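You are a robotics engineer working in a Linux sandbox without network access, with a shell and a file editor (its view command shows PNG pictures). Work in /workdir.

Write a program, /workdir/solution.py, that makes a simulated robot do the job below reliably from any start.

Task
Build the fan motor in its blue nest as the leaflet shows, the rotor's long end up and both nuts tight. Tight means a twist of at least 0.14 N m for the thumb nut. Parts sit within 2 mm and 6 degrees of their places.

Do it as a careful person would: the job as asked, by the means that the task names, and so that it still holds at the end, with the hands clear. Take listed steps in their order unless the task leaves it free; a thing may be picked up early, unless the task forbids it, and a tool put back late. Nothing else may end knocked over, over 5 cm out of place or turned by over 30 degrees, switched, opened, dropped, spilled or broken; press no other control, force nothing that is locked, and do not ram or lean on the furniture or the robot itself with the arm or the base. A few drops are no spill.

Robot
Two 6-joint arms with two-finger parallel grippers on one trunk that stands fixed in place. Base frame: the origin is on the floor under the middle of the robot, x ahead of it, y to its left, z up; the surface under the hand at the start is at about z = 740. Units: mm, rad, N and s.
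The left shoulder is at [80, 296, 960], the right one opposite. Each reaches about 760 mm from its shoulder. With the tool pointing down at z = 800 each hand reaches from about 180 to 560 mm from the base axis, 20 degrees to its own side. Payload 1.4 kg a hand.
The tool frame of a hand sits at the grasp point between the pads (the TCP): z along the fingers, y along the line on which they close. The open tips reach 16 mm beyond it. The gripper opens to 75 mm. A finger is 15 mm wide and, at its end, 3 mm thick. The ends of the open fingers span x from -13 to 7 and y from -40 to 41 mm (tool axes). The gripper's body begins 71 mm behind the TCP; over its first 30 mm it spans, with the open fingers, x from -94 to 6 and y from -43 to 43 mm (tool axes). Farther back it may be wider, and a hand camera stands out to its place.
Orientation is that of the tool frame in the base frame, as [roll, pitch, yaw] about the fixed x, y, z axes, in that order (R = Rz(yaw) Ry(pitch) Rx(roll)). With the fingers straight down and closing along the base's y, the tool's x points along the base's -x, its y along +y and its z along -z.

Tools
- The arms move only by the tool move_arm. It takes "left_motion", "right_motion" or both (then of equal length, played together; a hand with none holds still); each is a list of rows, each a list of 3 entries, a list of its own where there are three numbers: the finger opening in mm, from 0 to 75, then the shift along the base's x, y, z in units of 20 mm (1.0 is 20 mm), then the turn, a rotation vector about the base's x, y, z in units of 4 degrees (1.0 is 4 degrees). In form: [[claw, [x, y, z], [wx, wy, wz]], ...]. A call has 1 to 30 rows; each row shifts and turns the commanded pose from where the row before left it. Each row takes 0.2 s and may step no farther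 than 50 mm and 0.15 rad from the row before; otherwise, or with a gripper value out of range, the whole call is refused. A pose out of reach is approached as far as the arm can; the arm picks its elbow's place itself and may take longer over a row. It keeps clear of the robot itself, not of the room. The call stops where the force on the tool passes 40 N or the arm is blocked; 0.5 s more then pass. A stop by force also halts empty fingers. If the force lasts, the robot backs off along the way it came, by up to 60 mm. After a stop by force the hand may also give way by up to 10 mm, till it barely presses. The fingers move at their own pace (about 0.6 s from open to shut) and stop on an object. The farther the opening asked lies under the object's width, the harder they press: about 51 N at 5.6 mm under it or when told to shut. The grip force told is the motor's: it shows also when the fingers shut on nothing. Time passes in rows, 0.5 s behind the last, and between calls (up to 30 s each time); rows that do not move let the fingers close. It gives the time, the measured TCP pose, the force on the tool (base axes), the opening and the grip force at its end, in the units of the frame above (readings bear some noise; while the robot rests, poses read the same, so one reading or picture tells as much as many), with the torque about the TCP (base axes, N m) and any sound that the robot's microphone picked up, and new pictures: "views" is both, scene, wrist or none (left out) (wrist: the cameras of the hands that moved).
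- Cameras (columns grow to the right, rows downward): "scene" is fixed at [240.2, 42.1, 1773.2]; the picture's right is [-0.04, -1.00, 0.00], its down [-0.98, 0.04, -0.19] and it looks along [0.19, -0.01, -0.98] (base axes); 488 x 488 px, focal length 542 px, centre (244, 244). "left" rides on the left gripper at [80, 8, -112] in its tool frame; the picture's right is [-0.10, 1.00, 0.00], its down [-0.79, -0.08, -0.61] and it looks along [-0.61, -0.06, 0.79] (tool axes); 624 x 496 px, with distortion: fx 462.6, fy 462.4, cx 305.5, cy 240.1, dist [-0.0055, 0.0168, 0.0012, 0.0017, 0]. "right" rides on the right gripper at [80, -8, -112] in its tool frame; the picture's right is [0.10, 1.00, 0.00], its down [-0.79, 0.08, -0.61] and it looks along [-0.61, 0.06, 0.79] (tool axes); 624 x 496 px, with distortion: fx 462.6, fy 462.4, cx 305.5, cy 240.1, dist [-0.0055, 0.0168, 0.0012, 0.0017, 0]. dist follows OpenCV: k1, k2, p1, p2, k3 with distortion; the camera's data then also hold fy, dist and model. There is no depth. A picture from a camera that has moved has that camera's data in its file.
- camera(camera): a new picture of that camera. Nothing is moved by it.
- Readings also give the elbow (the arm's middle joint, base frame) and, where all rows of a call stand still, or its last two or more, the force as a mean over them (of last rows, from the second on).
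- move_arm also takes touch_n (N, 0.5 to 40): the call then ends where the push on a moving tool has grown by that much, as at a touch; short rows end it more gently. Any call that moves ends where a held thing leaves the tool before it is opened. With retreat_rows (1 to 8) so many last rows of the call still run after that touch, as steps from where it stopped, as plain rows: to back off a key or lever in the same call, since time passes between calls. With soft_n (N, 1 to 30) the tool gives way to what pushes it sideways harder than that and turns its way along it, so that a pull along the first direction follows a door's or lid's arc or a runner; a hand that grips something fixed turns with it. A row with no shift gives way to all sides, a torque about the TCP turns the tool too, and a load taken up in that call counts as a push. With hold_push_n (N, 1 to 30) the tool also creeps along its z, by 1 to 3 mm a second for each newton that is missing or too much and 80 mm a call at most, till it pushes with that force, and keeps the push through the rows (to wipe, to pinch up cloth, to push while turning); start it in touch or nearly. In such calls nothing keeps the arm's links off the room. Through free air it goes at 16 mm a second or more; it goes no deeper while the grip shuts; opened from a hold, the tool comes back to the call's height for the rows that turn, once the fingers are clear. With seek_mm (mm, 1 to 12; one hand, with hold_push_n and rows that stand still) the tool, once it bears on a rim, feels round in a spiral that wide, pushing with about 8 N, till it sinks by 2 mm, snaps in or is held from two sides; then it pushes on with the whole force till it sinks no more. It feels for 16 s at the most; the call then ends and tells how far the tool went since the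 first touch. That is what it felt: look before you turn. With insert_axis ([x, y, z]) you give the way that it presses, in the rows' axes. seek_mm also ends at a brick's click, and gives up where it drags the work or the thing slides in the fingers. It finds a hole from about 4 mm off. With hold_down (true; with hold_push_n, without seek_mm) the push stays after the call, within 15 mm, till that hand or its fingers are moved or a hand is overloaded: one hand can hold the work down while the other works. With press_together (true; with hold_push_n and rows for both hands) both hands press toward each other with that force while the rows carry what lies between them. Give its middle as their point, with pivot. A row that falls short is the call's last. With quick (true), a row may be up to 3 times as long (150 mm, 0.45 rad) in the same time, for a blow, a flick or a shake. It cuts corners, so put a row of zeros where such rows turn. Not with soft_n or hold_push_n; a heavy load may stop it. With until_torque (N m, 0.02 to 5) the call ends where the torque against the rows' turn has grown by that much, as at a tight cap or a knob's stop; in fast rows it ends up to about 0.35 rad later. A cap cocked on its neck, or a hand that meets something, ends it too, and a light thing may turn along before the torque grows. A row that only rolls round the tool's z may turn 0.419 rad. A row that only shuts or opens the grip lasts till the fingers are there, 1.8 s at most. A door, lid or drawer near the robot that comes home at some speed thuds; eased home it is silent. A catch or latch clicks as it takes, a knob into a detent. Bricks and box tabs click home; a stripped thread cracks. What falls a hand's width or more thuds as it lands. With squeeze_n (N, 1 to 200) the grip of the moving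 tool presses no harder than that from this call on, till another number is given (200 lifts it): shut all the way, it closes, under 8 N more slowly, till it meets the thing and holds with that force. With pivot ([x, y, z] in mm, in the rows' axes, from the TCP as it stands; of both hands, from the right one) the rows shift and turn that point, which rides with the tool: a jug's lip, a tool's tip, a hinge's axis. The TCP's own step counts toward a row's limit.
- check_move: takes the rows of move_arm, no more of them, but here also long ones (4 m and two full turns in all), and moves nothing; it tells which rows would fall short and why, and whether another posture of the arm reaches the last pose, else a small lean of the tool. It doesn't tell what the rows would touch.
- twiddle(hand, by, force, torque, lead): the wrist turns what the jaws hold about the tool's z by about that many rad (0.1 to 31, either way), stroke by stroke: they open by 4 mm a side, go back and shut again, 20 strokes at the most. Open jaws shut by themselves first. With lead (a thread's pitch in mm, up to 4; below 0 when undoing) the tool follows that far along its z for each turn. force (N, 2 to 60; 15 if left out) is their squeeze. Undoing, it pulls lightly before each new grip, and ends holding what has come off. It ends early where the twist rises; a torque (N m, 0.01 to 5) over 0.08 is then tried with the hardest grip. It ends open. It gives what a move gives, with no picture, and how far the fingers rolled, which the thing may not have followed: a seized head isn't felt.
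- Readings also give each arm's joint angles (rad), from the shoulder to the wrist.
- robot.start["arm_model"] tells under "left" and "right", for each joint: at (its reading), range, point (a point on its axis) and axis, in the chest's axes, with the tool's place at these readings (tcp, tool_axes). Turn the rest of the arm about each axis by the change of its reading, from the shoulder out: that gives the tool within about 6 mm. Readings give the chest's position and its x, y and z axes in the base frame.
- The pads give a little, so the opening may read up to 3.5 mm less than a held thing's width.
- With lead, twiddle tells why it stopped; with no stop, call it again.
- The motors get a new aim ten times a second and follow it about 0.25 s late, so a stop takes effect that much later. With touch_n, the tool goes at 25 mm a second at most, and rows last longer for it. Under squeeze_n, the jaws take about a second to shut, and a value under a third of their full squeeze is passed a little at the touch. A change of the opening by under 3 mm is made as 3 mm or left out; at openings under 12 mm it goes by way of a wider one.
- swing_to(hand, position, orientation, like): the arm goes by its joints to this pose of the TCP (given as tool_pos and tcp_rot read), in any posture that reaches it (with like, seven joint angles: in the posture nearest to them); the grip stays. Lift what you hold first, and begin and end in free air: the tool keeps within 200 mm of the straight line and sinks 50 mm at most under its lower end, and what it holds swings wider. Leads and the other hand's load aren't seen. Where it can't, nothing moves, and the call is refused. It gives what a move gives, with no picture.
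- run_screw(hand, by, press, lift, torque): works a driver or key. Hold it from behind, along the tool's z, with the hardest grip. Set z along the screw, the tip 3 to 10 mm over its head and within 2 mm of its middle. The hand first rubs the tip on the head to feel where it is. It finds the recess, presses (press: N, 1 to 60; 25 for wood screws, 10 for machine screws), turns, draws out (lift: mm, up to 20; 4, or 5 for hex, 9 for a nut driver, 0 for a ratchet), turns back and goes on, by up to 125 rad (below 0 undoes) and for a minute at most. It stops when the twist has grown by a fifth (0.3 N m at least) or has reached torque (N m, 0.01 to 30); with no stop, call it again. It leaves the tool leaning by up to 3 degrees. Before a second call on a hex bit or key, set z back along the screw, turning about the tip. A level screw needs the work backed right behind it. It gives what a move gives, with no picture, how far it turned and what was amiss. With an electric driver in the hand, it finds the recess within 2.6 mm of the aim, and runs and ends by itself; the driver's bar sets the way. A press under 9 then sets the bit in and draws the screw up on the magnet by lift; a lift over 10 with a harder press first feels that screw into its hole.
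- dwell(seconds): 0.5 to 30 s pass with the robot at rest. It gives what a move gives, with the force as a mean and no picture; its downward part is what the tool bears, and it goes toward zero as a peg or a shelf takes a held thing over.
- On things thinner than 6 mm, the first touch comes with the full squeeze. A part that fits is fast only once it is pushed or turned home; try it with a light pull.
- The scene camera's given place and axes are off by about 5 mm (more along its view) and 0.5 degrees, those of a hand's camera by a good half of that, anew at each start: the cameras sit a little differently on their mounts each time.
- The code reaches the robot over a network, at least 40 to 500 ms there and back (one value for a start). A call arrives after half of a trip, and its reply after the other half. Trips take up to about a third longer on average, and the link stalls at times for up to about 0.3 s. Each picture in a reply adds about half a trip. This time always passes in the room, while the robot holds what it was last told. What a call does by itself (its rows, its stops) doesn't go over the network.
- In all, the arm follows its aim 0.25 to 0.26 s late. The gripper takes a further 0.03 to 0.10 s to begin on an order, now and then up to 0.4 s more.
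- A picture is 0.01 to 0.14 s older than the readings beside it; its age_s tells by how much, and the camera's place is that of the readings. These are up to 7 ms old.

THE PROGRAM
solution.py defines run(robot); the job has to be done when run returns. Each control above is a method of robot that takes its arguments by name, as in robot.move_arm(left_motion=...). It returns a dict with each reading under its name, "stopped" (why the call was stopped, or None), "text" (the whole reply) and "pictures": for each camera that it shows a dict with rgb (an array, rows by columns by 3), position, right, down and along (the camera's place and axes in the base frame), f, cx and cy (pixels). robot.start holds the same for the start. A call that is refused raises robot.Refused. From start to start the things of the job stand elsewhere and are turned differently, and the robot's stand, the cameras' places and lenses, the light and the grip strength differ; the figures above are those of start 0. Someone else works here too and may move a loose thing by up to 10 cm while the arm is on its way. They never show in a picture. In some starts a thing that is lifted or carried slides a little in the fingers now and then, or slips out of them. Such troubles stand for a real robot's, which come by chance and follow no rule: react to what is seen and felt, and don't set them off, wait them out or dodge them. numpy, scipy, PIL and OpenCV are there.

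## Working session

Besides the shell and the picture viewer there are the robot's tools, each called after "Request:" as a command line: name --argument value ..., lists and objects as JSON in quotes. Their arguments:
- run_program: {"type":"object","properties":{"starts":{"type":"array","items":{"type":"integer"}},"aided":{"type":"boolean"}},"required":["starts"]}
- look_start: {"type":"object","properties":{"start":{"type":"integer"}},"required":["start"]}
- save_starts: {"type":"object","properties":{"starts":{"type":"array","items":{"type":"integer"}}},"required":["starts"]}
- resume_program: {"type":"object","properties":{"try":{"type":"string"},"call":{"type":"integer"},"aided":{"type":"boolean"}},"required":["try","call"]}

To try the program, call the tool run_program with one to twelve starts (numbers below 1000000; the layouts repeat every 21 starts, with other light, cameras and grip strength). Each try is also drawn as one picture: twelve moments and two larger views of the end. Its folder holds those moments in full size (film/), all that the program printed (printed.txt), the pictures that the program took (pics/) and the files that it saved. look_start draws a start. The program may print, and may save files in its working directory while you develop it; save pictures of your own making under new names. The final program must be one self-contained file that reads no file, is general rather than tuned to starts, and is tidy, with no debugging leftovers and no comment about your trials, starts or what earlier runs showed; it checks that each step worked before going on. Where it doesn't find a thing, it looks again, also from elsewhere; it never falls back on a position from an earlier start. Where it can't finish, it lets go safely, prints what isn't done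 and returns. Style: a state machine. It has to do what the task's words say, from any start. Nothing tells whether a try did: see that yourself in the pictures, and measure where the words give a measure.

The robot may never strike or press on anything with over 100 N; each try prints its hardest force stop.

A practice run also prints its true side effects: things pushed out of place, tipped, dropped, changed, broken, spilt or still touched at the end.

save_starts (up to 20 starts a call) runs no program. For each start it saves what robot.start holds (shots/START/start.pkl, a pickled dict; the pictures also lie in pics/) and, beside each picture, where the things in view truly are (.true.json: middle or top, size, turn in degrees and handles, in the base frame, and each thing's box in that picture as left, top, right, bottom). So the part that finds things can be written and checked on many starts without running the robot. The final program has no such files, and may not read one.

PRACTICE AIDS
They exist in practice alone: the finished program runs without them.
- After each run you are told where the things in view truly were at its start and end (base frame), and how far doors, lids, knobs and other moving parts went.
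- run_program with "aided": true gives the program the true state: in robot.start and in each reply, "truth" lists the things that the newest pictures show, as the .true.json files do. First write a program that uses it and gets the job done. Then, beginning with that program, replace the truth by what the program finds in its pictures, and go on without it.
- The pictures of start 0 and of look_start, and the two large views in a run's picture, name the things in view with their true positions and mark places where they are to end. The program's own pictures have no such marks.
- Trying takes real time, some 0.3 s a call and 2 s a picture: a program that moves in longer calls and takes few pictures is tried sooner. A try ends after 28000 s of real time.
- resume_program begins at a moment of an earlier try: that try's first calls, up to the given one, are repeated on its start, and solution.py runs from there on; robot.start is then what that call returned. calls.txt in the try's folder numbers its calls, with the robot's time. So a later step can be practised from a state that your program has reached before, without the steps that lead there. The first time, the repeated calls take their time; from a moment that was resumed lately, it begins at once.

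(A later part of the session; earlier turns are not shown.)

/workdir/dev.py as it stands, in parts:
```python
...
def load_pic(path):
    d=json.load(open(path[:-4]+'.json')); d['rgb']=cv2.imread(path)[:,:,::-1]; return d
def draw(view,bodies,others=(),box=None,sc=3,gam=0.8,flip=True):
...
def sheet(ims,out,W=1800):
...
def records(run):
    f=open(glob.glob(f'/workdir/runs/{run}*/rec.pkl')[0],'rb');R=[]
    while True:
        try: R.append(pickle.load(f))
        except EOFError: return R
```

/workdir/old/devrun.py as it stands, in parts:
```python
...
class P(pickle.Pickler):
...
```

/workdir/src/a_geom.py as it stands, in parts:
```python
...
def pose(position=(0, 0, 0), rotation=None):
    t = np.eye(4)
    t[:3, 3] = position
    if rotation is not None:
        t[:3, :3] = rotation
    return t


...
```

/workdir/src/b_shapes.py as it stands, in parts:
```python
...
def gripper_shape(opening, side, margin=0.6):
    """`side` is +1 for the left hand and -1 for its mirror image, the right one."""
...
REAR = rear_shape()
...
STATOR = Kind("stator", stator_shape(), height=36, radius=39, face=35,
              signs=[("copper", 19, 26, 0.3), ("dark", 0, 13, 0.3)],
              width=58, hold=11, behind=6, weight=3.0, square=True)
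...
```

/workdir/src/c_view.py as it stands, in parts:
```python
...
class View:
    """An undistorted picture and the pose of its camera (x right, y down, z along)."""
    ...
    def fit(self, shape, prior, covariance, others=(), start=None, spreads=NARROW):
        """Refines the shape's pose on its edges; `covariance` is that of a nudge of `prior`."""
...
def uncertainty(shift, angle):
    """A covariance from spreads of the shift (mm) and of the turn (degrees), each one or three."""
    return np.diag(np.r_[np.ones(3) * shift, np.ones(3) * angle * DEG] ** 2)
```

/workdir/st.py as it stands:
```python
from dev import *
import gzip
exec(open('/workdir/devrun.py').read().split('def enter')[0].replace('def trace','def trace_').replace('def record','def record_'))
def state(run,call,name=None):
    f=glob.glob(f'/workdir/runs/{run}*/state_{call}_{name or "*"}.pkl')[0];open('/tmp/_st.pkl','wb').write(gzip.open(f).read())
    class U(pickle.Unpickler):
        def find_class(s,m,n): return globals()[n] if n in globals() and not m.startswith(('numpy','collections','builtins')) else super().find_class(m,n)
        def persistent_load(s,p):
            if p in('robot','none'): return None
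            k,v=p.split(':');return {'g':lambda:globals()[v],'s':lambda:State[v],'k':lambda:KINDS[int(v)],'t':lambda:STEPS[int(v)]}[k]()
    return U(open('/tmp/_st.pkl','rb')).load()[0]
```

```bash
cd /workdir && grep -E '^==|TROUBLE' runs/038_start64/log.txt | cut -c1-110 | awk '{printf "%s | ", $0} NR%2==0{print ""}' | head -70
```

```text
== FIND_NEST lower bearing call 0 pics 0 t 0 real 0 | == CALIBRATE lower bearing call 3 pics 1 t 3.6 real 3 | 
== SURVEY lower bearing call 14 pics 11 t 31.0 real 24 | == PICK lower bearing call 20 pics 16 t 45.8 real 37 | 
== INSERT lower bearing call 28 pics 21 t 59.3 real 47 | == RELEASE lower bearing call 34 pics 27 t 72.4 real 62 | 
== CHECK lower bearing call 39 pics 27 t 80.0 real 69 | == PRESS lower bearing call 40 pics 28 t 82.4 real 71 | 
== CHECK lower bearing call 49 pics 30 t 100.3 real 87 | == NEXT_STEP lower bearing call 50 pics 31 t 102.6 real 89 | 
== SURVEY stator call 50 pics 31 t 102.6 real 89 | == PICK stator call 56 pics 36 t 116.1 real 100 | 
TROUBLE PICK the stator is no longer where it was | == RECOVER stator call 59 pics 39 t 124.8 real 105 | 
== CHECK stator call 61 pics 39 t 126.5 real 106 | == SURVEY stator call 62 pics 40 t 129.0 real 108 | 
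== PICK stator call 68 pics 45 t 142.8 real 118 | TROUBLE PICK the stator is no longer where it was | 
== RECOVER stator call 71 pics 48 t 151.3 real 122 | == CHECK stator call 73 pics 48 t 153.1 real 123 | 
== SURVEY stator call 74 pics 49 t 155.6 real 125 | == PICK stator call 80 pics 54 t 170.0 real 135 | 
TROUBLE PICK the stator is no longer where it was | == RECOVER stator call 83 pics 57 t 178.4 real 139 | 
== CHECK stator call 85 pics 57 t 180.1 real 140 | == SURVEY stator call 86 pics 58 t 182.8 real 142 | 
== PICK stator call 92 pics 63 t 197.0 real 151 | TROUBLE PICK the stator is no longer where it was | 
== RECOVER stator call 95 pics 66 t 205.6 real 156 | == CHECK stator call 97 pics 66 t 207.3 real 156 | 
== SURVEY stator call 98 pics 67 t 209.8 real 158 | == PICK stator call 104 pics 72 t 224.3 real 168 | 
== INSERT stator call 111 pics 77 t 237.4 real 178 | == RELEASE stator call 119 pics 84 t 253.8 real 199 | 
== CHECK stator call 124 pics 84 t 260.8 real 206 | == PRESS stator call 125 pics 85 t 262.9 real 208 | 
== CHECK stator call 134 pics 87 t 279.8 real 230 | == PRESS stator call 135 pics 88 t 282.1 real 232 | 
== CHECK stator call 144 pics 90 t 299.1 real 251 | == PRESS stator call 145 pics 91 t 301.2 real 253 | 
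== CHECK stator call 154 pics 93 t 318.5 real 274 | == NEXT_STEP stator call 155 pics 94 t 320.6 real 275 | 
== SURVEY rotor call 155 pics 94 t 320.6 real 275 | == PICK rotor call 161 pics 99 t 333.9 real 285 | 
== INSERT rotor call 170 pics 104 t 347.4 real 293 | == RELEASE rotor call 179 pics 110 t 365.5 real 310 | 
== CHECK rotor call 184 pics 110 t 371.6 real 317 | == NEXT_STEP rotor call 185 pics 111 t 373.3 real 318 | 
== SURVEY upper bearing call 185 pics 111 t 373.3 real 318 | == PICK upper bearing call 191 pics 116 t 386.1 real 327 | 
== INSERT upper bearing call 199 pics 121 t 399.0 real 335 | == RELEASE upper bearing call 206 pics 127 t 414.4 real 355 | 
== CHECK upper bearing call 211 pics 127 t 421.1 real 362 | == NEXT_STEP upper bearing call 212 pics 128 t 422.6 real 363 | 
== SURVEY front bracket call 212 pics 128 t 422.6 real 363 | == PICK front bracket call 218 pics 133 t 435.4 real 372 | 
== SET_DOWN front bracket call 229 pics 139 t 450.6 real 381 | == SURVEY front bracket call 237 pics 140 t 464.4 real 391 | 
== PICK front bracket call 243 pics 145 t 478.1 real 400 | == INSERT front bracket call 250 pics 150 t 491.0 real 409 | 
== RELEASE front bracket call 258 pics 155 t 508.2 real 429 | == CHECK front bracket call 263 pics 155 t 515.2 real 443 | 
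== NEXT_STEP front bracket call 264 pics 156 t 517.1 real 444 | == SURVEY first nut call 264 pics 156 t 517.1 real 444 | 
== PICK first nut call 270 pics 161 t 530.0 real 455 | == INSERT first nut call 279 pics 166 t 543.9 real 465 | 
== RELEASE first nut call 290 pics 172 t 564.2 real 504 | == CHECK first nut call 293 pics 172 t 567.6 real 508 | 
== RUN_DOWN first nut call 294 pics 173 t 568.9 real 510 | TROUBLE RUN_DOWN stopped in row 15 (left hand): the held thing left the tool; the commanded pose is now the me | 
== RECOVER first nut call 463 pics 202 t 957.7 real 1269 | == CHECK first nut call 465 pics 202 t 959.5 real 1273 | 
== RUN_DOWN first nut call 466 pics 203 t 961.8 real 1276 | == TIGHTEN first nut call 504 pics 211 t 1051.5 real 1451 | 
== CHECK first nut call 531 pics 212 t 1085.8 real 1491 | == NEXT_STEP first nut call 532 pics 213 t 1087.5 real 1493 | 
== SURVEY second nut call 532 pics 213 t 1087.5 real 1493 | == PICK second nut call 538 pics 218 t 1100.0 real 1501 | 
== SET_DOWN second nut call 546 pics 223 t 1112.5 real 1509 | == SURVEY second nut call 553 pics 224 t 1123.9 real 1517 | 
== PICK second nut call 559 pics 229 t 1136.9 real 1525 | == INSERT second nut call 567 pics 234 t 1150.2 real 1534 | 
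== RELEASE second nut call 575 pics 239 t 1165.6 real 1554 | == CHECK second nut call 578 pics 239 t 1168.8 real 1558 | 
== SURVEY second nut call 579 pics 240 t 1170.3 real 1560 | == PICK second nut call 594 pics 252 t 1201.0 real 1578 | 
TROUBLE PICK the thumb nut is no longer where it was | == RECOVER second nut call 595 pics 253 t 1204.3 real 1580 | 
== CHECK second nut call 597 pics 253 t 1206.1 real 1580 | == SURVEY second nut call 598 pics 254 t 1208.4 real 1582 | 
== PICK second nut call 613 pics 266 t 1239.1 real 1600 | TROUBLE PICK the thumb nut is no longer where it was | 
== RECOVER second nut call 614 pics 267 t 1242.7 real 1602 | == CHECK second nut call 616 pics 267 t 1244.4 real 1603 | 
== SURVEY second nut call 617 pics 268 t 1246.7 real 1605 | == PICK second nut call 632 pics 280 t 1277.5 real 1625 | 
TROUBLE PICK the thumb nut is no longer where it was | == RECOVER second nut call 633 pics 281 t 1280.9 real 1627 | 
== CHECK second nut call 635 pics 281 t 1282.6 real 1628 | == SURVEY second nut call 636 pics 282 t 1284.9 real 1629 | 
== PICK second nut call 651 pics 294 t 1315.7 real 1650 | TROUBLE PICK the thumb nut is no longer where it was | 
== RECOVER second nut call 652 pics 295 t 1319.1 real 1652 | == CHECK second nut call 654 pics 295 t 1320.8 real 1653 | 
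== SURVEY second nut call 655 pics 296 t 1323.1 real 1654 | == PICK second nut call 670 pics 308 t 1354.1 real 1675 | 
TROUBLE PICK the thumb nut is no longer where it was | == RECOVER second nut call 671 pics 309 t 1357.5 real 1676 | 
== CHECK second nut call 673 pics 309 t 1359.3 real 1677 | == SURVEY second nut call 674 pics 310 t 1361.6 real 1679 | 
== PICK second nut call 689 pics 322 t 1392.5 real 1698 | TROUBLE PICK the thumb nut is no longer where it was | 
== RECOVER second nut call 690 pics 323 t 1396.0 real 1700 | == CHECK second nut call 692 pics 323 t 1397.7 real 1701 | 
== SURVEY second nut call 693 pics 324 t 1400.0 real 1703 | == PICK second nut call 708 pics 336 t 1431.0 real 1725 | 
TROUBLE PICK the thumb nut is no longer where it was | == RECOVER second nut call 709 pics 337 t 1434.5 real 1727 | 
== CHECK second nut call 711 pics 337 t 1436.2 real 1728 | == SURVEY second nut call 712 pics 338 t 1438.5 real 1729 | 
== PICK second nut call 727 pics 350 t 1469.5 real 1751 | TROUBLE PICK the thumb nut is no longer where it was | 
== RECOVER second nut call 728 pics 351 t 1472.9 real 1753 | == CHECK second nut call 730 pics 351 t 1474.7 real 1754 | 
== SURVEY second nut call 731 pics 352 t 1477.0 real 1755 | == PICK second nut call 746 pics 364 t 1507.9 real 1777 | 
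TROUBLE PICK the thumb nut is no longer where it was | == RECOVER second nut call 747 pics 365 t 1511.4 real 1779 | 
== CHECK second nut call 749 pics 365 t 1513.2 real 1780 | == SURVEY second nut call 750 pics 366 t 1515.5 real 1782 | 
== PICK second nut call 765 pics 378 t 1546.5 real 1806 | TROUBLE PICK the thumb nut is no longer where it was | 
== GIVE_UP second nut call 766 pics 379 t 1550.0 real 1808 | 
```

```bash
cd /workdir && L=runs/038_start64/log.txt; cut -c1-200 $L | grep -v '^$' | awk '/== SURVEY stator call 50/{f=1} /== SURVEY stator call 62/{f=0} f'; echo ......; cut -c1-200 $L | grep -v '^$' | awk '/== PICK stator call 104/{f=1} /== NEXT_STEP stator/{f=0} f';  echo ......; cut -c1-250 $L | grep -v '^$' | awk '/== PICK second nut call 559/{f=1} /== RECOVER second nut call 595/{f=0} f'; grep truth $L | tail -1
```

```text
== SURVEY stator call 50 pics 31 t 102.6 real 89
  chart [('stator', 648.0, 172.0), ('rotor', 415.0, 229.0), ('bearing', 446.0, 110.0), ('thumb nut', 329.0, 94.0), ('front bracket', 559.0, -102.0), ('thumb nut', 552.0, -186.0)]
  plan left 12.7 [648.03 171.96 740.  ] [30.    2.    2.15] None
== PICK stator call 56 pics 36 t 116.1 real 100
  see 0.89 [ 5.18  1.8  -0.37  0.06  0.34  0.73] miss [-16.98  -1.51  52.81  -0.34  -0.91  -0.14]
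  see 0.84 [4.67 4.32 3.05 0.   0.06 0.3 ] miss [-1.92  2.52 27.12 -0.12 -0.07  0.12]
  see 0.58 [ 0.85  1.32  0.96 -0.1   0.09  0.13] miss [ 0.45  0.84  4.45  0.02 -0.1  -0.04]
TROUBLE PICK the stator is no longer where it was
== RECOVER stator call 59 pics 39 t 124.8 real 105
  truth [('ball bear', 447.0, 117.0, 0.0, 0), ('ball bear', 534.0, 190.0, 14.0, 0), ('wound sta', 650.0, 172.0, 0.0, 0), ('rotor', 419.0, 237.0, 0.0, 0), ('front mot', 553.0, -96.0, 0.0, 0), ('thumb n
== CHECK stator call 61 pics 39 t 126.5 real 106
[0.92/149][0.89/188] on stack 0.25 354 [-0.48  0.1  26.62 -0.54 -1.09 -0.67]
......
== PICK stator call 104 pics 72 t 224.3 real 168
  see 0.85 [-3.63 -3.29 -1.77 -0.14  0.23  0.38] miss [-18.41   0.58  48.77  -0.11  -0.45   0.19]
  see 0.73 [ 1.1  -1.17  0.65 -0.02  0.02  0.03] miss [-3.27 -0.2  26.32  0.15 -0.03 -0.29]
  see 0.65 [-0.07 -0.17  0.49 -0.04  0.03  0.08] miss [-0.72  0.41  3.33  0.12  0.37 -0.11]
  { 109 taken }
  see 0.62 [ 0.06  0.48 -0.64 -0.02  0.02 -0.03] miss [-0.16  0.36  0.37 -0.05 -0.06 -0.03]
  closed 57.9 [ 7.81  0.36 29.64]
[h0.67] at [ 7.55  0.09 30.46]
== INSERT stator call 111 pics 77 t 237.4 real 178
[h0.74][0.84/122][0.81/217] hover (9.262749168714691, 90.41226118281156)
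[h0.74][0.89/129][0.83/286] -> [80.5] [-0.   0.8 -0. ] [-1.6  0.4 76.6] 
[h0.73][0.91/140][0.83/317] -> [73.5] [-0.1  0.6  0.2] [-2.1  0.3 71.5] 
 -> [71.5 64.8] [-0.2  0.2  0.2] [-1.2 -0.3 63.7] 
[h0.74][0.88/147][0.84/304] -> [53.72] [-0.2  0.3 -0.1] [-0.5  0.4 53.2] 
[h0.73][0.90/174][0.83/294] -> [43.17] [-0.3  0.4 -0.1] [-0.9 -0.  42.5] 
[h0.74][0.90/203][0.78/191] -> [32.52] [-0.3  0.4 -0.4] [-0.6  0.3 31.7] 
[h0.74][0.94/248][0.92/106] -> [21.72] [-0.5  0.5 -0.4] [-0.1  0.1 22.8] 
== RELEASE stator call 119 pics 84 t 253.8 real 199
  pushed 3 [3.3, -0.7, 1.9]
== CHECK stator call 124 pics 84 t 260.8 real 206
[0.94/140][0.79/183] on stack 0.86 339 [-0.18  0.46 23.39  0.14 -0.01 -0.04]
== PRESS stator call 125 pics 85 t 262.9 real 208
[0.69/96][0.76/85] press [ 1.49  3.13 12.91  0.19  0.16  0.24]
[0.79/103][0.82/90] press [-0.12 -1.24  3.45 -0.06  0.11  0.06]
 press [ 0.18 -0.18  2.13  0.31 -0.01  0.2 ]
  pushed 28 [3.6, -1.1, 22.7]
== CHECK stator call 134 pics 87 t 279.8 real 230
[0.93/147][0.83/183] on stack 0.84 349 [-0.17  0.38 23.36  0.14 -0.    0.09]
== PRESS stator call 135 pics 88 t 282.1 real 232
[0.70/110][0.82/101] press [-1.94  3.75 10.91  0.18  0.94 -0.05]
[0.83/115][0.84/86] press [-1.33  0.29  2.31 -0.    0.31  0.12]
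 press [-0.98  0.15  2.06  0.03  0.26  0.04]
  pushed 32 [5.0, -1.5, 24.5]
== CHECK stator call 144 pics 90 t 299.1 real 251
[0.89/152][0.81/182] on stack 0.84 347 [-0.26  0.45 23.46  0.17 -0.03  0.02]
== PRESS stator call 145 pics 91 t 301.2 real 253
[0.75/102][0.78/99] press [-1.37  2.88 10.51  0.42  0.63  0.22]
[0.77/110][0.89/81] press [-1.79  1.33  3.03 -0.35  0.41  0.38]
 press [-0.85  0.11  2.41 -0.58  0.25 -0.03]
  pushed 33 [6.5, -2.7, 26.2]
== CHECK stator call 154 pics 93 t 318.5 real 274
[0.90/143][0.81/188] on stack 0.87 344 [-0.18  0.43 23.21  0.08 -0.07  0.09]
......
== PICK second nut call 559 pics 229 t 1136.9 real 1525
  see 0.98 [-0.19 -2.85  0.42 -0.03 -0.01  0.  ] miss [-12.69  14.19  49.68  -0.27  -0.37   0.51]
  see 0.96 [-0.36  0.52 -0.15 -0.02 -0.01  0.  ] miss [-4.57  2.   14.83  0.07 -0.12 -0.3 ]
  see 0.92 [-0.17  0.05  0.09 -0.01 -0.02  0.  ] miss [-0.28 -2.1   4.9  -0.26 -0.27 -0.32]
  { 565 taken }
  see 0.93 [-0.17 -0.14  0.1  -0.01 -0.02 -0.  ] miss [ 0.43  0.35  0.33  0.48 -0.46 -0.07]
  closed 15.6 [ 6.09 -1.12 21.5 ]
[h0.91] at [ 5.94 -0.01 21.58]
== INSERT second nut call 567 pics 234 t 1150.2 real 1534
[h0.81][0.95/127][0.86/612] hover (4.182498565354475, 125.7015556175628)
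 slid [-2.33 -0.26  3.13 -0.02 -1.67  0.01][h0.85][0.96/206][0.84/559] -> [97.7] [-0.2 -1.8  0.3] [ 4.5  2.1 98.7] 
[h0.85][0.98/252][0.83/469] -> [88.3] [ 0.1  0.1 -0.1] [ 0.6 -0.4 89.2] 
[h0.82][0.97/271][0.82/405] -> [81.3] [ 0.2  0.3 -0.1] [-0.5  0.1 81.9] 
 -> [79.3 72.6] [ 0.2 -0.2 -0. ] [-0.   0.3 76.3] 
 -> [84.3] [ 0.3  0.4 -0.1] [-1.1  0.3 82.5] 
[h0.84][0.97/275][0.82/385] -> [80.8] [ 0.3  0.2 -0.1] [-1.   0.4 79. ] 
 -> [79.3 72.6] [ 0.2  0.2 -0.1] [-1.6  0.5 75.4] 
== RELEASE second nut call 575 pics 239 t 1165.6 real 1554
== CHECK second nut call 578 pics 239 t 1168.8 real 1558
[0.97/238][0.89/600] on stack 0.26 104 [-0.08  0.02 72.44 -4.75  0.65  0.  ]
== SURVEY second nut call 579 pics 240 t 1170.3 real 1560
  chart [('thumb nut', 411.0, 255.0)]
  plan left 0.4 [410.77 255.11 740.  ] [ 18.    -7.5  -13.69] None
== PICK second nut call 594 pics 252 t 1201.0 real 1578
  see 0.44 [ 4.38  0.21  0.23 -0.   -0.02 -0.  ] miss [-18.92   2.54  46.35  -0.     0.01   0.84]
TROUBLE PICK the thumb nut is no longer where it was
  truth [('ball bear', 535.0, 190.0, 59.0, 0), ('ball bear', 535.0, 190.0, 14.0, 0), ('wound sta', 535.0, 189.0, 22.0, 0), ('rotor', 535.0, 190.0, 10.0, 0), ('front mot', 535.0, 190.0, 50.0, 0), ('thumb nut', 558.0, 166.0, 70.0, 0), ('thumb nut', 416.0, 262.0, -3.0, 90), ('rear moto', 535.0, 190.0, 8.0, 0)]
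```

```bash
cd /workdir && L=runs/038_start64/log.txt; cut -c1-330 $L | grep -v '^$' | awk '/== INSERT first nut/{f=1} /== NEXT_STEP first nut/{f=0} f' | sed 's/on stack//; s/  */ /g' | awk 'NR<32 || NR>100'
```

```text
== INSERT first nut call 279 pics 166 t 543.9 real 465
[h0.89][0.83/12][0.82/127] hover (2.0343281682358185, 124.72891569317778)
[h0.91][0.89/19][0.81/176] -> [96.73] [ 0.1 -0.3 0.2] [ 2.5 -0.9 99.3] 
[h0.88][1.00/29][0.81/211] -> [88.3] [ 0.1 -0.6 0. ] [ 0.3 -0.6 91.6] 
[h0.85][0.58/36][0.73/215] -> [81.3] [ 0.2 -0. -0.1] [ 1.2 -0.5 81. ] 
 -> [79.3 72.6] [ 0.1 -0.7 -0.1] [ 1.8 -1.8 78.4] 
 -> [84.3] [ 0.4 -0.2 -0.1] [-0.7 -0.4 83.7] 
[h0.82][0.58/38][0.83/217] -> [80.8] [ 0.5 -0.2 -0.1] [ 0.3 -0.4 80.7] 
 -> [79.3 72.6] [ 0.5 -0.3 -0.1] [ 0.4 -0.5 76.8] 
 -> [84.3] [ 0.5 -0.3 -0.1] [ 0.9 -0.6 83. ] 
[h0.86][1.00/35][0.81/217] -> [80.8] [ 0.5 -0.6 -0.1] [ 0.2 0.2 80.2] 
 -> [79.3 72.6] [ 0.4 -0.3 -0. ] [-0.2 -0. 75.2] 
== RELEASE first nut call 290 pics 172 t 564.2 real 504
== CHECK first nut call 293 pics 172 t 567.6 real 508
[0.97/37][0.88/207] 0.96 108 [-0.07 0.26 75.41 -0.44 -0.78 -0. ]
== RUN_DOWN first nut call 294 pics 173 t 568.9 real 510
 strokes left [ 18. 14.7 -81.3]
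[0.00/0][0.83/76] 0.95 106 [ 0.13 0.49 75.17 -0.76 -0.68 -0.01]
[0.00/0][0.81/217] 0.92 105 [ 0.04 0.59 75.13 -0.6 -0.46 0. ]
[1.00/50][0.79/340] 0.88 112 [-0.5 -0.09 75.53 0.55 -0.47 0. ]
 nut miss [-0.61 -0.87 -0.16]
 turned 17.2 0.17 [ 4.79 4.19 0.68 0.9 -0.66 0.59]
[1.00/48][0.79/323] 0.9 112 [-0.64 0.04 75.13 -0.36 -0.84 -0.01]
 nut miss [ 0.52 -0.45 1.51]
 turned 16.5 0.09 [ 4.89 2.78 0.31 0.66 -0.82 0.2 ]
[0.96/52][0.80/344] 0.85 112 [-0.67 0.25 74.82 -0.54 -0.75 -0.01]
 nut miss [0.55 0.13 0.34]
 turned 16.1 0.14 [ 4.78 3.77 0.76 0.38 -0.69 0.35]
[0.79/53][0.79/344] 0.91 112 [-0.72 0.05 74.68 -0.37 -0.71 -0.01]
 nut miss [0.58 1.7 0.96]
 turned 16.3 0.15 [ 4.62 2.67 -0.07 0.88 -0.93 0.53]
TROUBLE RUN_DOWN stopped in row 15 (left hand): the held thing left the tool; the commanded pose is now the measured one
== RECOVER first nut call 463 pics 202 t 957.7 real 1269
 truth [('ball bear', 535.0, 190.0, 59.0, 0), ('ball bear', 535.0, 190.0, 14.0, 0), ('wound sta', 535.0, 189.0, 22.0, 0), ('rotor', 535.0, 190.0, 10.0, 0), ('front mot', 535.0, 190.0, 50.0, 0), ('thumb nut', 558.0, 166.0, 70.0, 0), ('thumb nut', 543.0, -180.0, 0.0, 0), ('rear moto', 535.0, 190.0, 8.0, 0)]
== CHECK first nut call 465 pics 202 t 959.5 real 1273
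[0.95/42][0.91/214] 0.95 104 [-0.36 0.47 70.98 -0.69 -1.08 0. ]
== RUN_DOWN first nut call 466 pics 203 t 961.8 real 1276
 strokes left [ 18. 14.72 -81.28]
[0.00/0][0.84/91] 0.91 103 [ 0.06 0.67 70.53 -0.32 -1.83 0. ]
[0.00/0][0.76/221] 0.87 97 [-0.02 0.78 70.47 -0.69 -0.99 0. ]
[0.93/54][0.85/354] 0.89 113 [-0.48 0.09 70.98 -0.49 -0.99 0. ]
 nut miss [ 1.21 1.21 -0.44]
 turned 17.2 0.16 [ 3.37 0.65 -0.36 1.53 -0.93 0.54]
[0.96/57][0.80/373] 0.9 110 [-0.38 -0.3 70.84 -0.54 -1.04 -0.02]
 nut miss [-0.05 1.08 -0.58]
 turned 17.2 0.16 [ 3.47 0.83 -1.94 0.85 -1.12 0.24]
[0.98/52][0.79/351] 0.92 112 [-0.48 -0.54 70.94 -0.78 -0.95 -0.02]
 nut miss [-0.88 -0.59 -0.79]
 turned 17.4 0.15 [ 3.26 2.29 -1.27 1.27 -0.98 0.66]
[0.98/56][0.77/362] 0.9 112 [-0.53 -0.6 70.97 -0.76 -0.9 -0.02]
 nut miss [0.77 0.32 0.24]
 turned 17.4 0.16 [ 3.16 1.93 -0.64 1.04 -1.07 0.6 ]
[0.98/55][0.78/362] 0.9 112 [-0.39 -0.6 70.92 -1.16 -1.05 0. ]
 nut miss [0.71 0.51 1.24]
 turned 17.2 0.12 [ 3.97 -0.87 1.16 0.47 -1.33 0.35]
[0.98/56][0.78/361] 0.88 112 [-0.41 -0.53 70.94 -0.7 -0.82 -0.01]
== TIGHTEN first nut call 504 pics 211 t 1051.5 real 1451
 idle [0.11 0.08 0.08 0.08 0.1 0.04 0.07 0.04 0.07 0.03 0.03 0.02 0.08 0.1 0.05 0.03]
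[0.96/55][0.78/356] 0.92 112 [-0.48 -0.55 70.95 -0.65 -0.86 -0.02]
 nut miss [-1.1 0.08 -0.23]
 felt [0.2 0.34 0.31] 16.7
== CHECK first nut call 531 pics 212 t 1085.8 real 1491
[0.97/34][0.89/192] 0.98 104 [-0.35 0.48 71.13 -0.58 -1.29 0. ]
```

View /workdir/runs/038_start64/film.png

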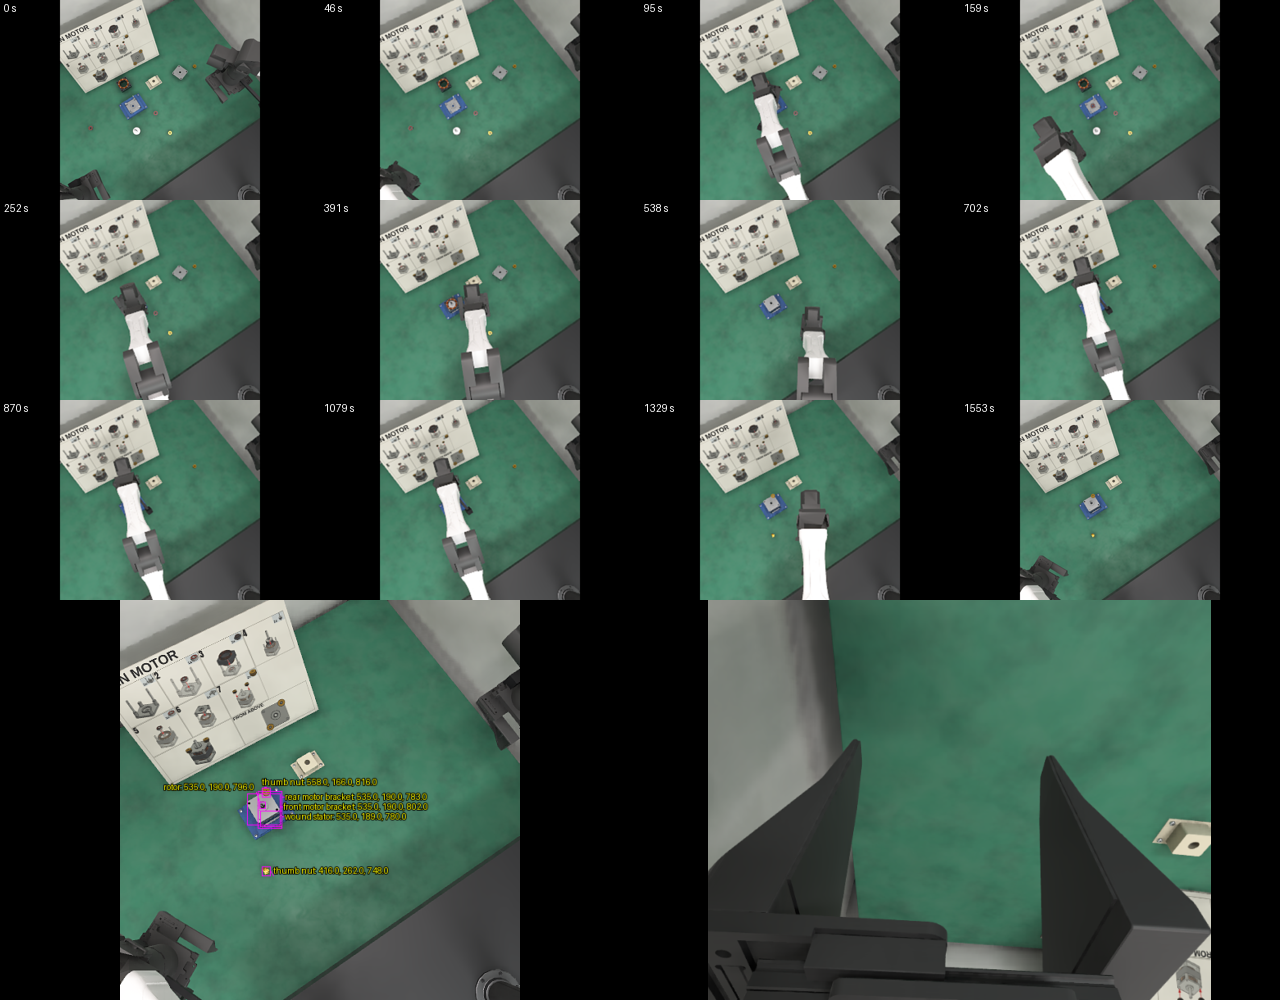

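```bash
cd /workdir && ls runs/038_start64/pics | grep png | awk -F_ '$1>=230 && $1<=245' | tr '\n' ' '; sed -n '566,580p' runs/038_start64/calls.txt | cut -c1-150; cat tile.py; ls runs/038_start64/pics | head -5
```

```text
230_left.png 232_left.png 233_left.png 236_left.png 238_left.png 239_left.png 240_left.png 242_left.png 243_left.png 244_left.png 566 1148.6 s move_arm
567 1150.2 s move_arm
568 1153.0 s move_arm
569 1155.2 s move_arm
570 1156.8 s move_arm
571 1158.4 s move_arm
572 1160.8 s move_arm
573 1162.2 s move_arm
574 1163.4 s move_arm
575 1165.6 s move_arm
576 1166.4 s move_arm
577 1167.2 s move_arm
578 1168.8 s move_arm
579 1170.3 s move_arm
580 1172.7 s move_arm
import sys,cv2,numpy as np
# tile.py out cols scale rot files...
out,cols,sc,rot=sys.argv[1],int(sys.argv[2]),float(sys.argv[3]),int(sys.argv[4])
ims=[]
for f in sys.argv[5:]:
    im=cv2.imread(f)
    if rot and 'scene' not in f: im=im[::-1,::-1]
    im=cv2.resize(im,(int(624*sc),int(496*sc)),interpolation=cv2.INTER_CUBIC if sc>1 else cv2.INTER_AREA).copy()
    cv2.putText(im,f.split('/')[-1][:-4],(4,14),0,0.5,(0,255,255),1)
    ims.append(im)
while len(ims)%cols: ims.append(np.zeros_like(ims[0]))
cv2.imwrite(out,np.vstack([np.hstack(ims[i:i+cols]) for i in range(0,len(ims),cols)]))
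000_left.json
000_left.png
000_right.json
000_right.png
000_scene.json
```

```bash
cd /workdir && ls runs/038_start64/pics | grep png | tr '\n' ' ' | cut -c1-2500; P=runs/038_start64/pics; python tile.py tmp/a.png 3 0.9 1 $P/23[2-9]_*.png $P/240_*.png
```

```text
000_left.png 000_right.png 000_scene.png 003_scene.png 004_left.png 005_left.png 007_left.png 008_left.png 009_left.png 012_right.png 014_right.png 015_right.png 017_right.png 018_right.png 019_right.png 021_right.png 022_left.png 023_left.png 025_left.png 028_left.png 029_left.png 031_left.png 034_left.png 037_left.png 038_left.png 039_left.png 041_left.png 042_left.png 043_left.png 045_left.png 052_left.png 055_left.png 056_left.png 066_left.png 067_left.png 068_left.png 070_left.png 072_right.png 074_right.png 075_left.png 077_left.png 078_left.png 081_left.png 083_left.png 084_left.png 085_left.png 088_right.png 089_right.png 090_left.png 092_left.png 093_left.png 096_left.png 097_left.png 099_left.png 100_left.png 102_right.png 104_right.png 105_left.png 106_left.png 107_left.png 111_left.png 112_left.png 113_left.png 115_left.png 117_right.png 118_right.png 119_left.png 121_left.png 122_left.png 125_left.png 126_left.png 128_left.png 129_left.png 131_right.png 132_right.png 134_left.png 135_left.png 136_left.png 138_left.png 140_left.png 142_left.png 143_left.png 144_left.png 146_left.png 147_left.png 148_left.png 150_left.png 156_left.png 159_left.png 160_left.png 168_left.png 170_left.png 171_left.png 179_left.png 181_left.png 182_left.png 190_left.png 191_left.png 192_left.png 193_left.png 196_right.png 197_right.png 198_left.png 199_left.png 200_left.png 204_left.png 206_left.png 207_left.png 209_left.png 210_left.png 211_left.png 212_left.png 216_left.png 223_left.png 224_left.png 225_left.png 226_left.png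 228_right.png 229_right.png 230_left.png 232_left.png 233_left.png 236_left.png 238_left.png 239_left.png 240_left.png 242_left.png 243_left.png 244_left.png 246_left.png 252_left.png 253_left.png 254_left.png 255_left.png 257_right.png 258_right.png 260_right.png 261_right.png 262_right.png 266_right.png 268_right.png 270_right.png 271_right.png 280_right.png 281_right.png 282_left.png 283_left.png 284_left.png 286_left.png 287_left.png 289_left.png 291_left.png 293_left.png 294_left.png 295_left.png 296_left.png 299_left.png 300_left.png 308_left.png 309_left.png 310_left.png 311_left.png 313_right.png 314_right.png 315_left.png 316_left.png 317_left.png 322_left.png 324_left.png 325_left.png 326_left.png 327_left.png 328_left.png 331_left.png 334_left.png 340_left.png 342_left.png 343_left.png 347_left.png 354_left.png 360_left.png 366_left.png 373_left.png 379_left.png 387_left.png 393_left.png 399_left.png 407_left.png 413_left.png 419_le
```

View /workdir/tmp/a.png

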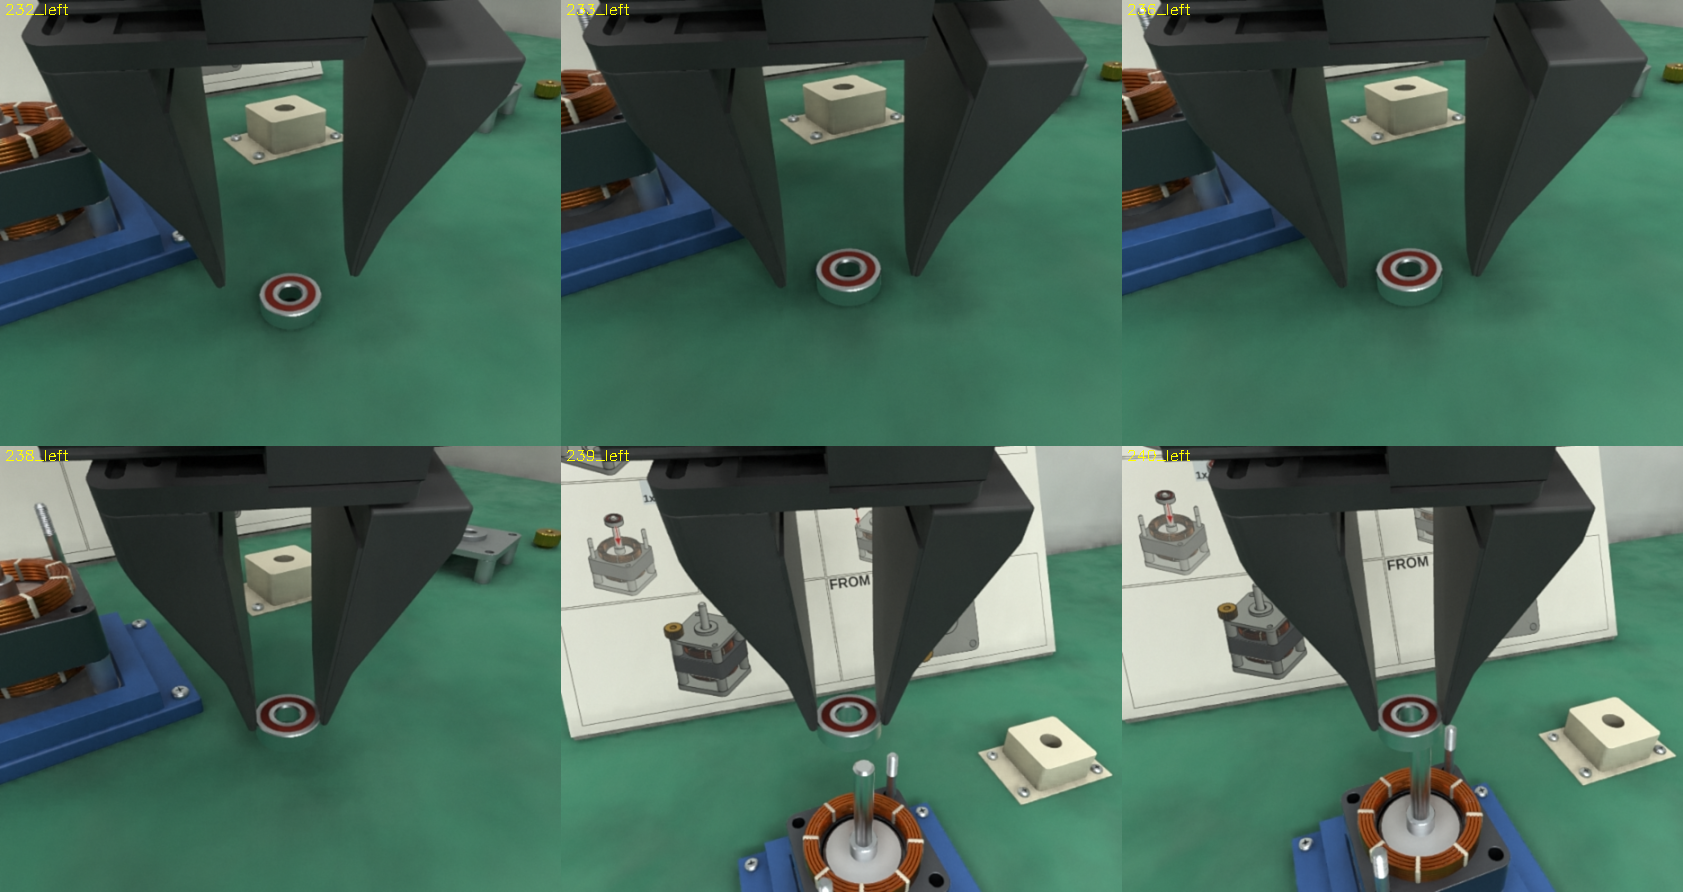

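```bash
cd /workdir && cat > pp.py <<'EOF'
import sys,glob,os
# pp.py run first last [cols scale] : tiles the pictures first+1..last in the log's count
def pics(run): return sorted([f for f in glob.glob(f'/workdir/runs/{run}*/pics/*.png') if not os.path.basename(f).startswith('000')],key=lambda f:int(os.path.basename(f).split('_')[0]))
if __name__=='__main__':
    a=sys.argv;P=pics(a[1])[int(a[2]):int(a[3])]
    os.system(f'python /workdir/tile.py /workdir/tmp/a.png {a[4] if len(a)>4 else 3} {a[5] if len(a)>5 else 0.9} 1 '+' '.join(P))
EOF
python pp.py 038_start64 234 240
```

```text
(no output)
```

View /workdir/tmp/a.png

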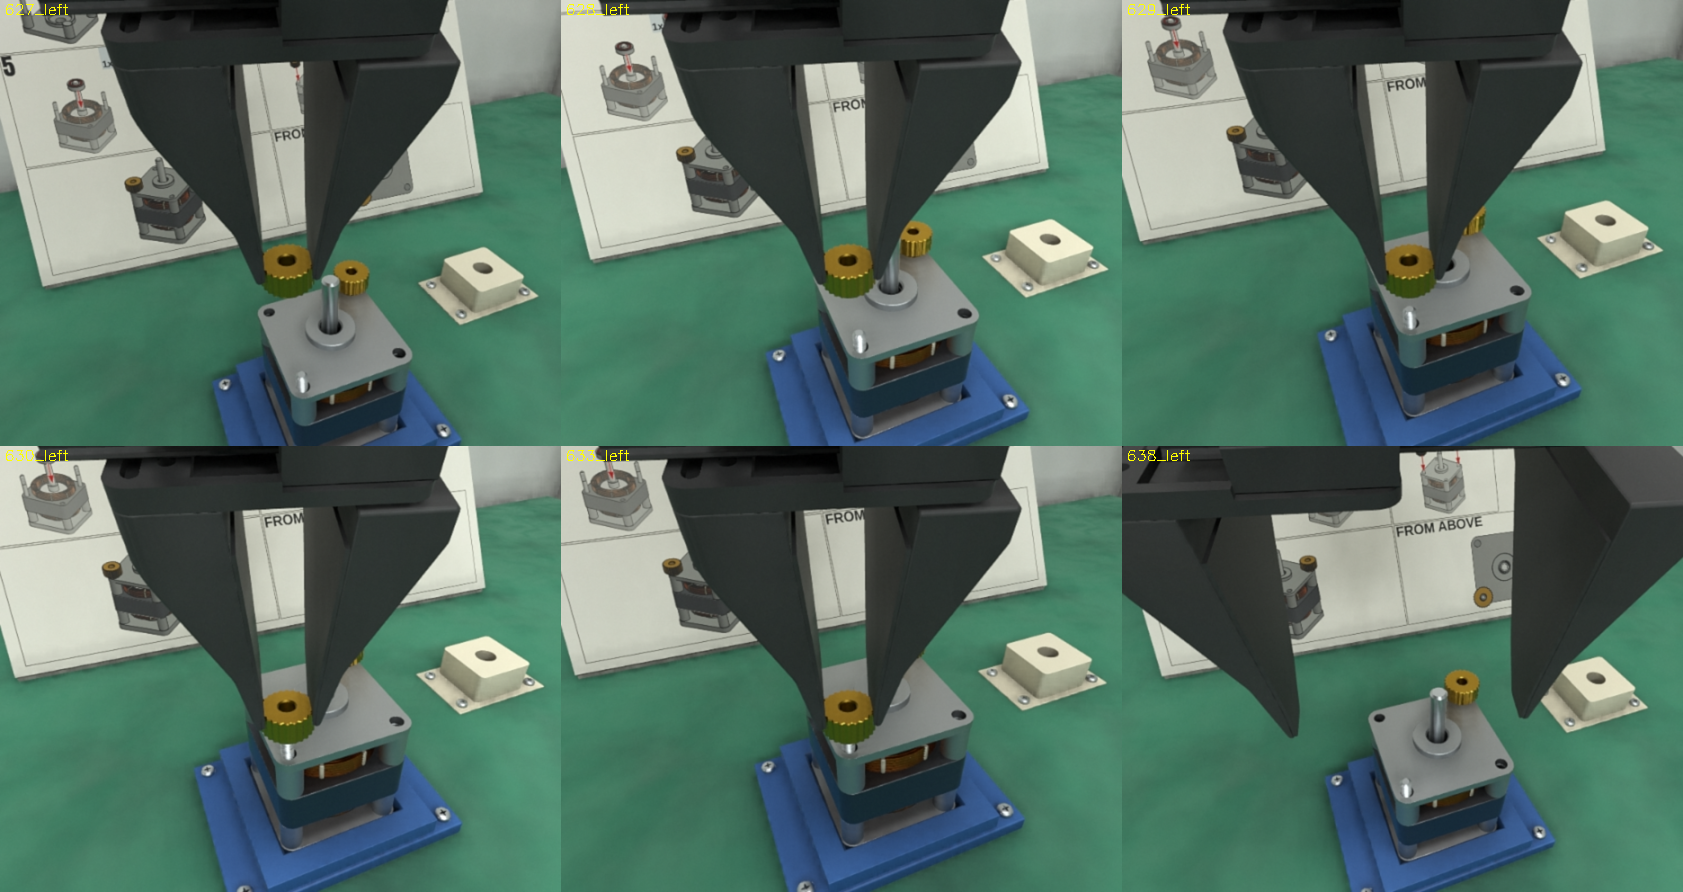

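```bash
cd /workdir && cat > a8.py <<'EOF'
from st import *
from pp import pics
run='038_start64'
R=records(run);P=pics(run)
job=state(run,56);hand=job.hands[0]
ims=[]
# picture index n (1-based count) for calls
fits=[r for r in R if r['what']=='fit' and r['n'] in (57,58,107,108,124)]
print([(r['n'],round(r['agreement'],2),r['loose']) for r in fits])
for r,k in zip(fits,(36,37,74,75,84,84)):
    v=View(load_pic(P[k]));v.camera=r['tool']@hand.mount
    if r['n']==124:
        if not r['loose']: continue
        body=(gripper_shape(r['opening'],1),r['tool'])
        ft=v.fit(STATOR.shape,r['place']@pose([0,0,22]),uncertainty([.5,.5,2],1),[body,(REAR,r['place'])])
        ims.append(draw(v,[(STATOR.shape,ft.place),(REAR,r['place'])],[body],sc=4))
    elif r['n'] in (58,108): ims.append(draw(v,[(STATOR.shape,r['place'])],[(gripper_shape(r['opening'],1),r['tool'])],sc=3))
sheet(ims,'tmp/a.png',1900)
EOF
python a8.py
```

```text
[(57, 0.89, True), (58, 0.84, True), (107, 0.65, True)]
```

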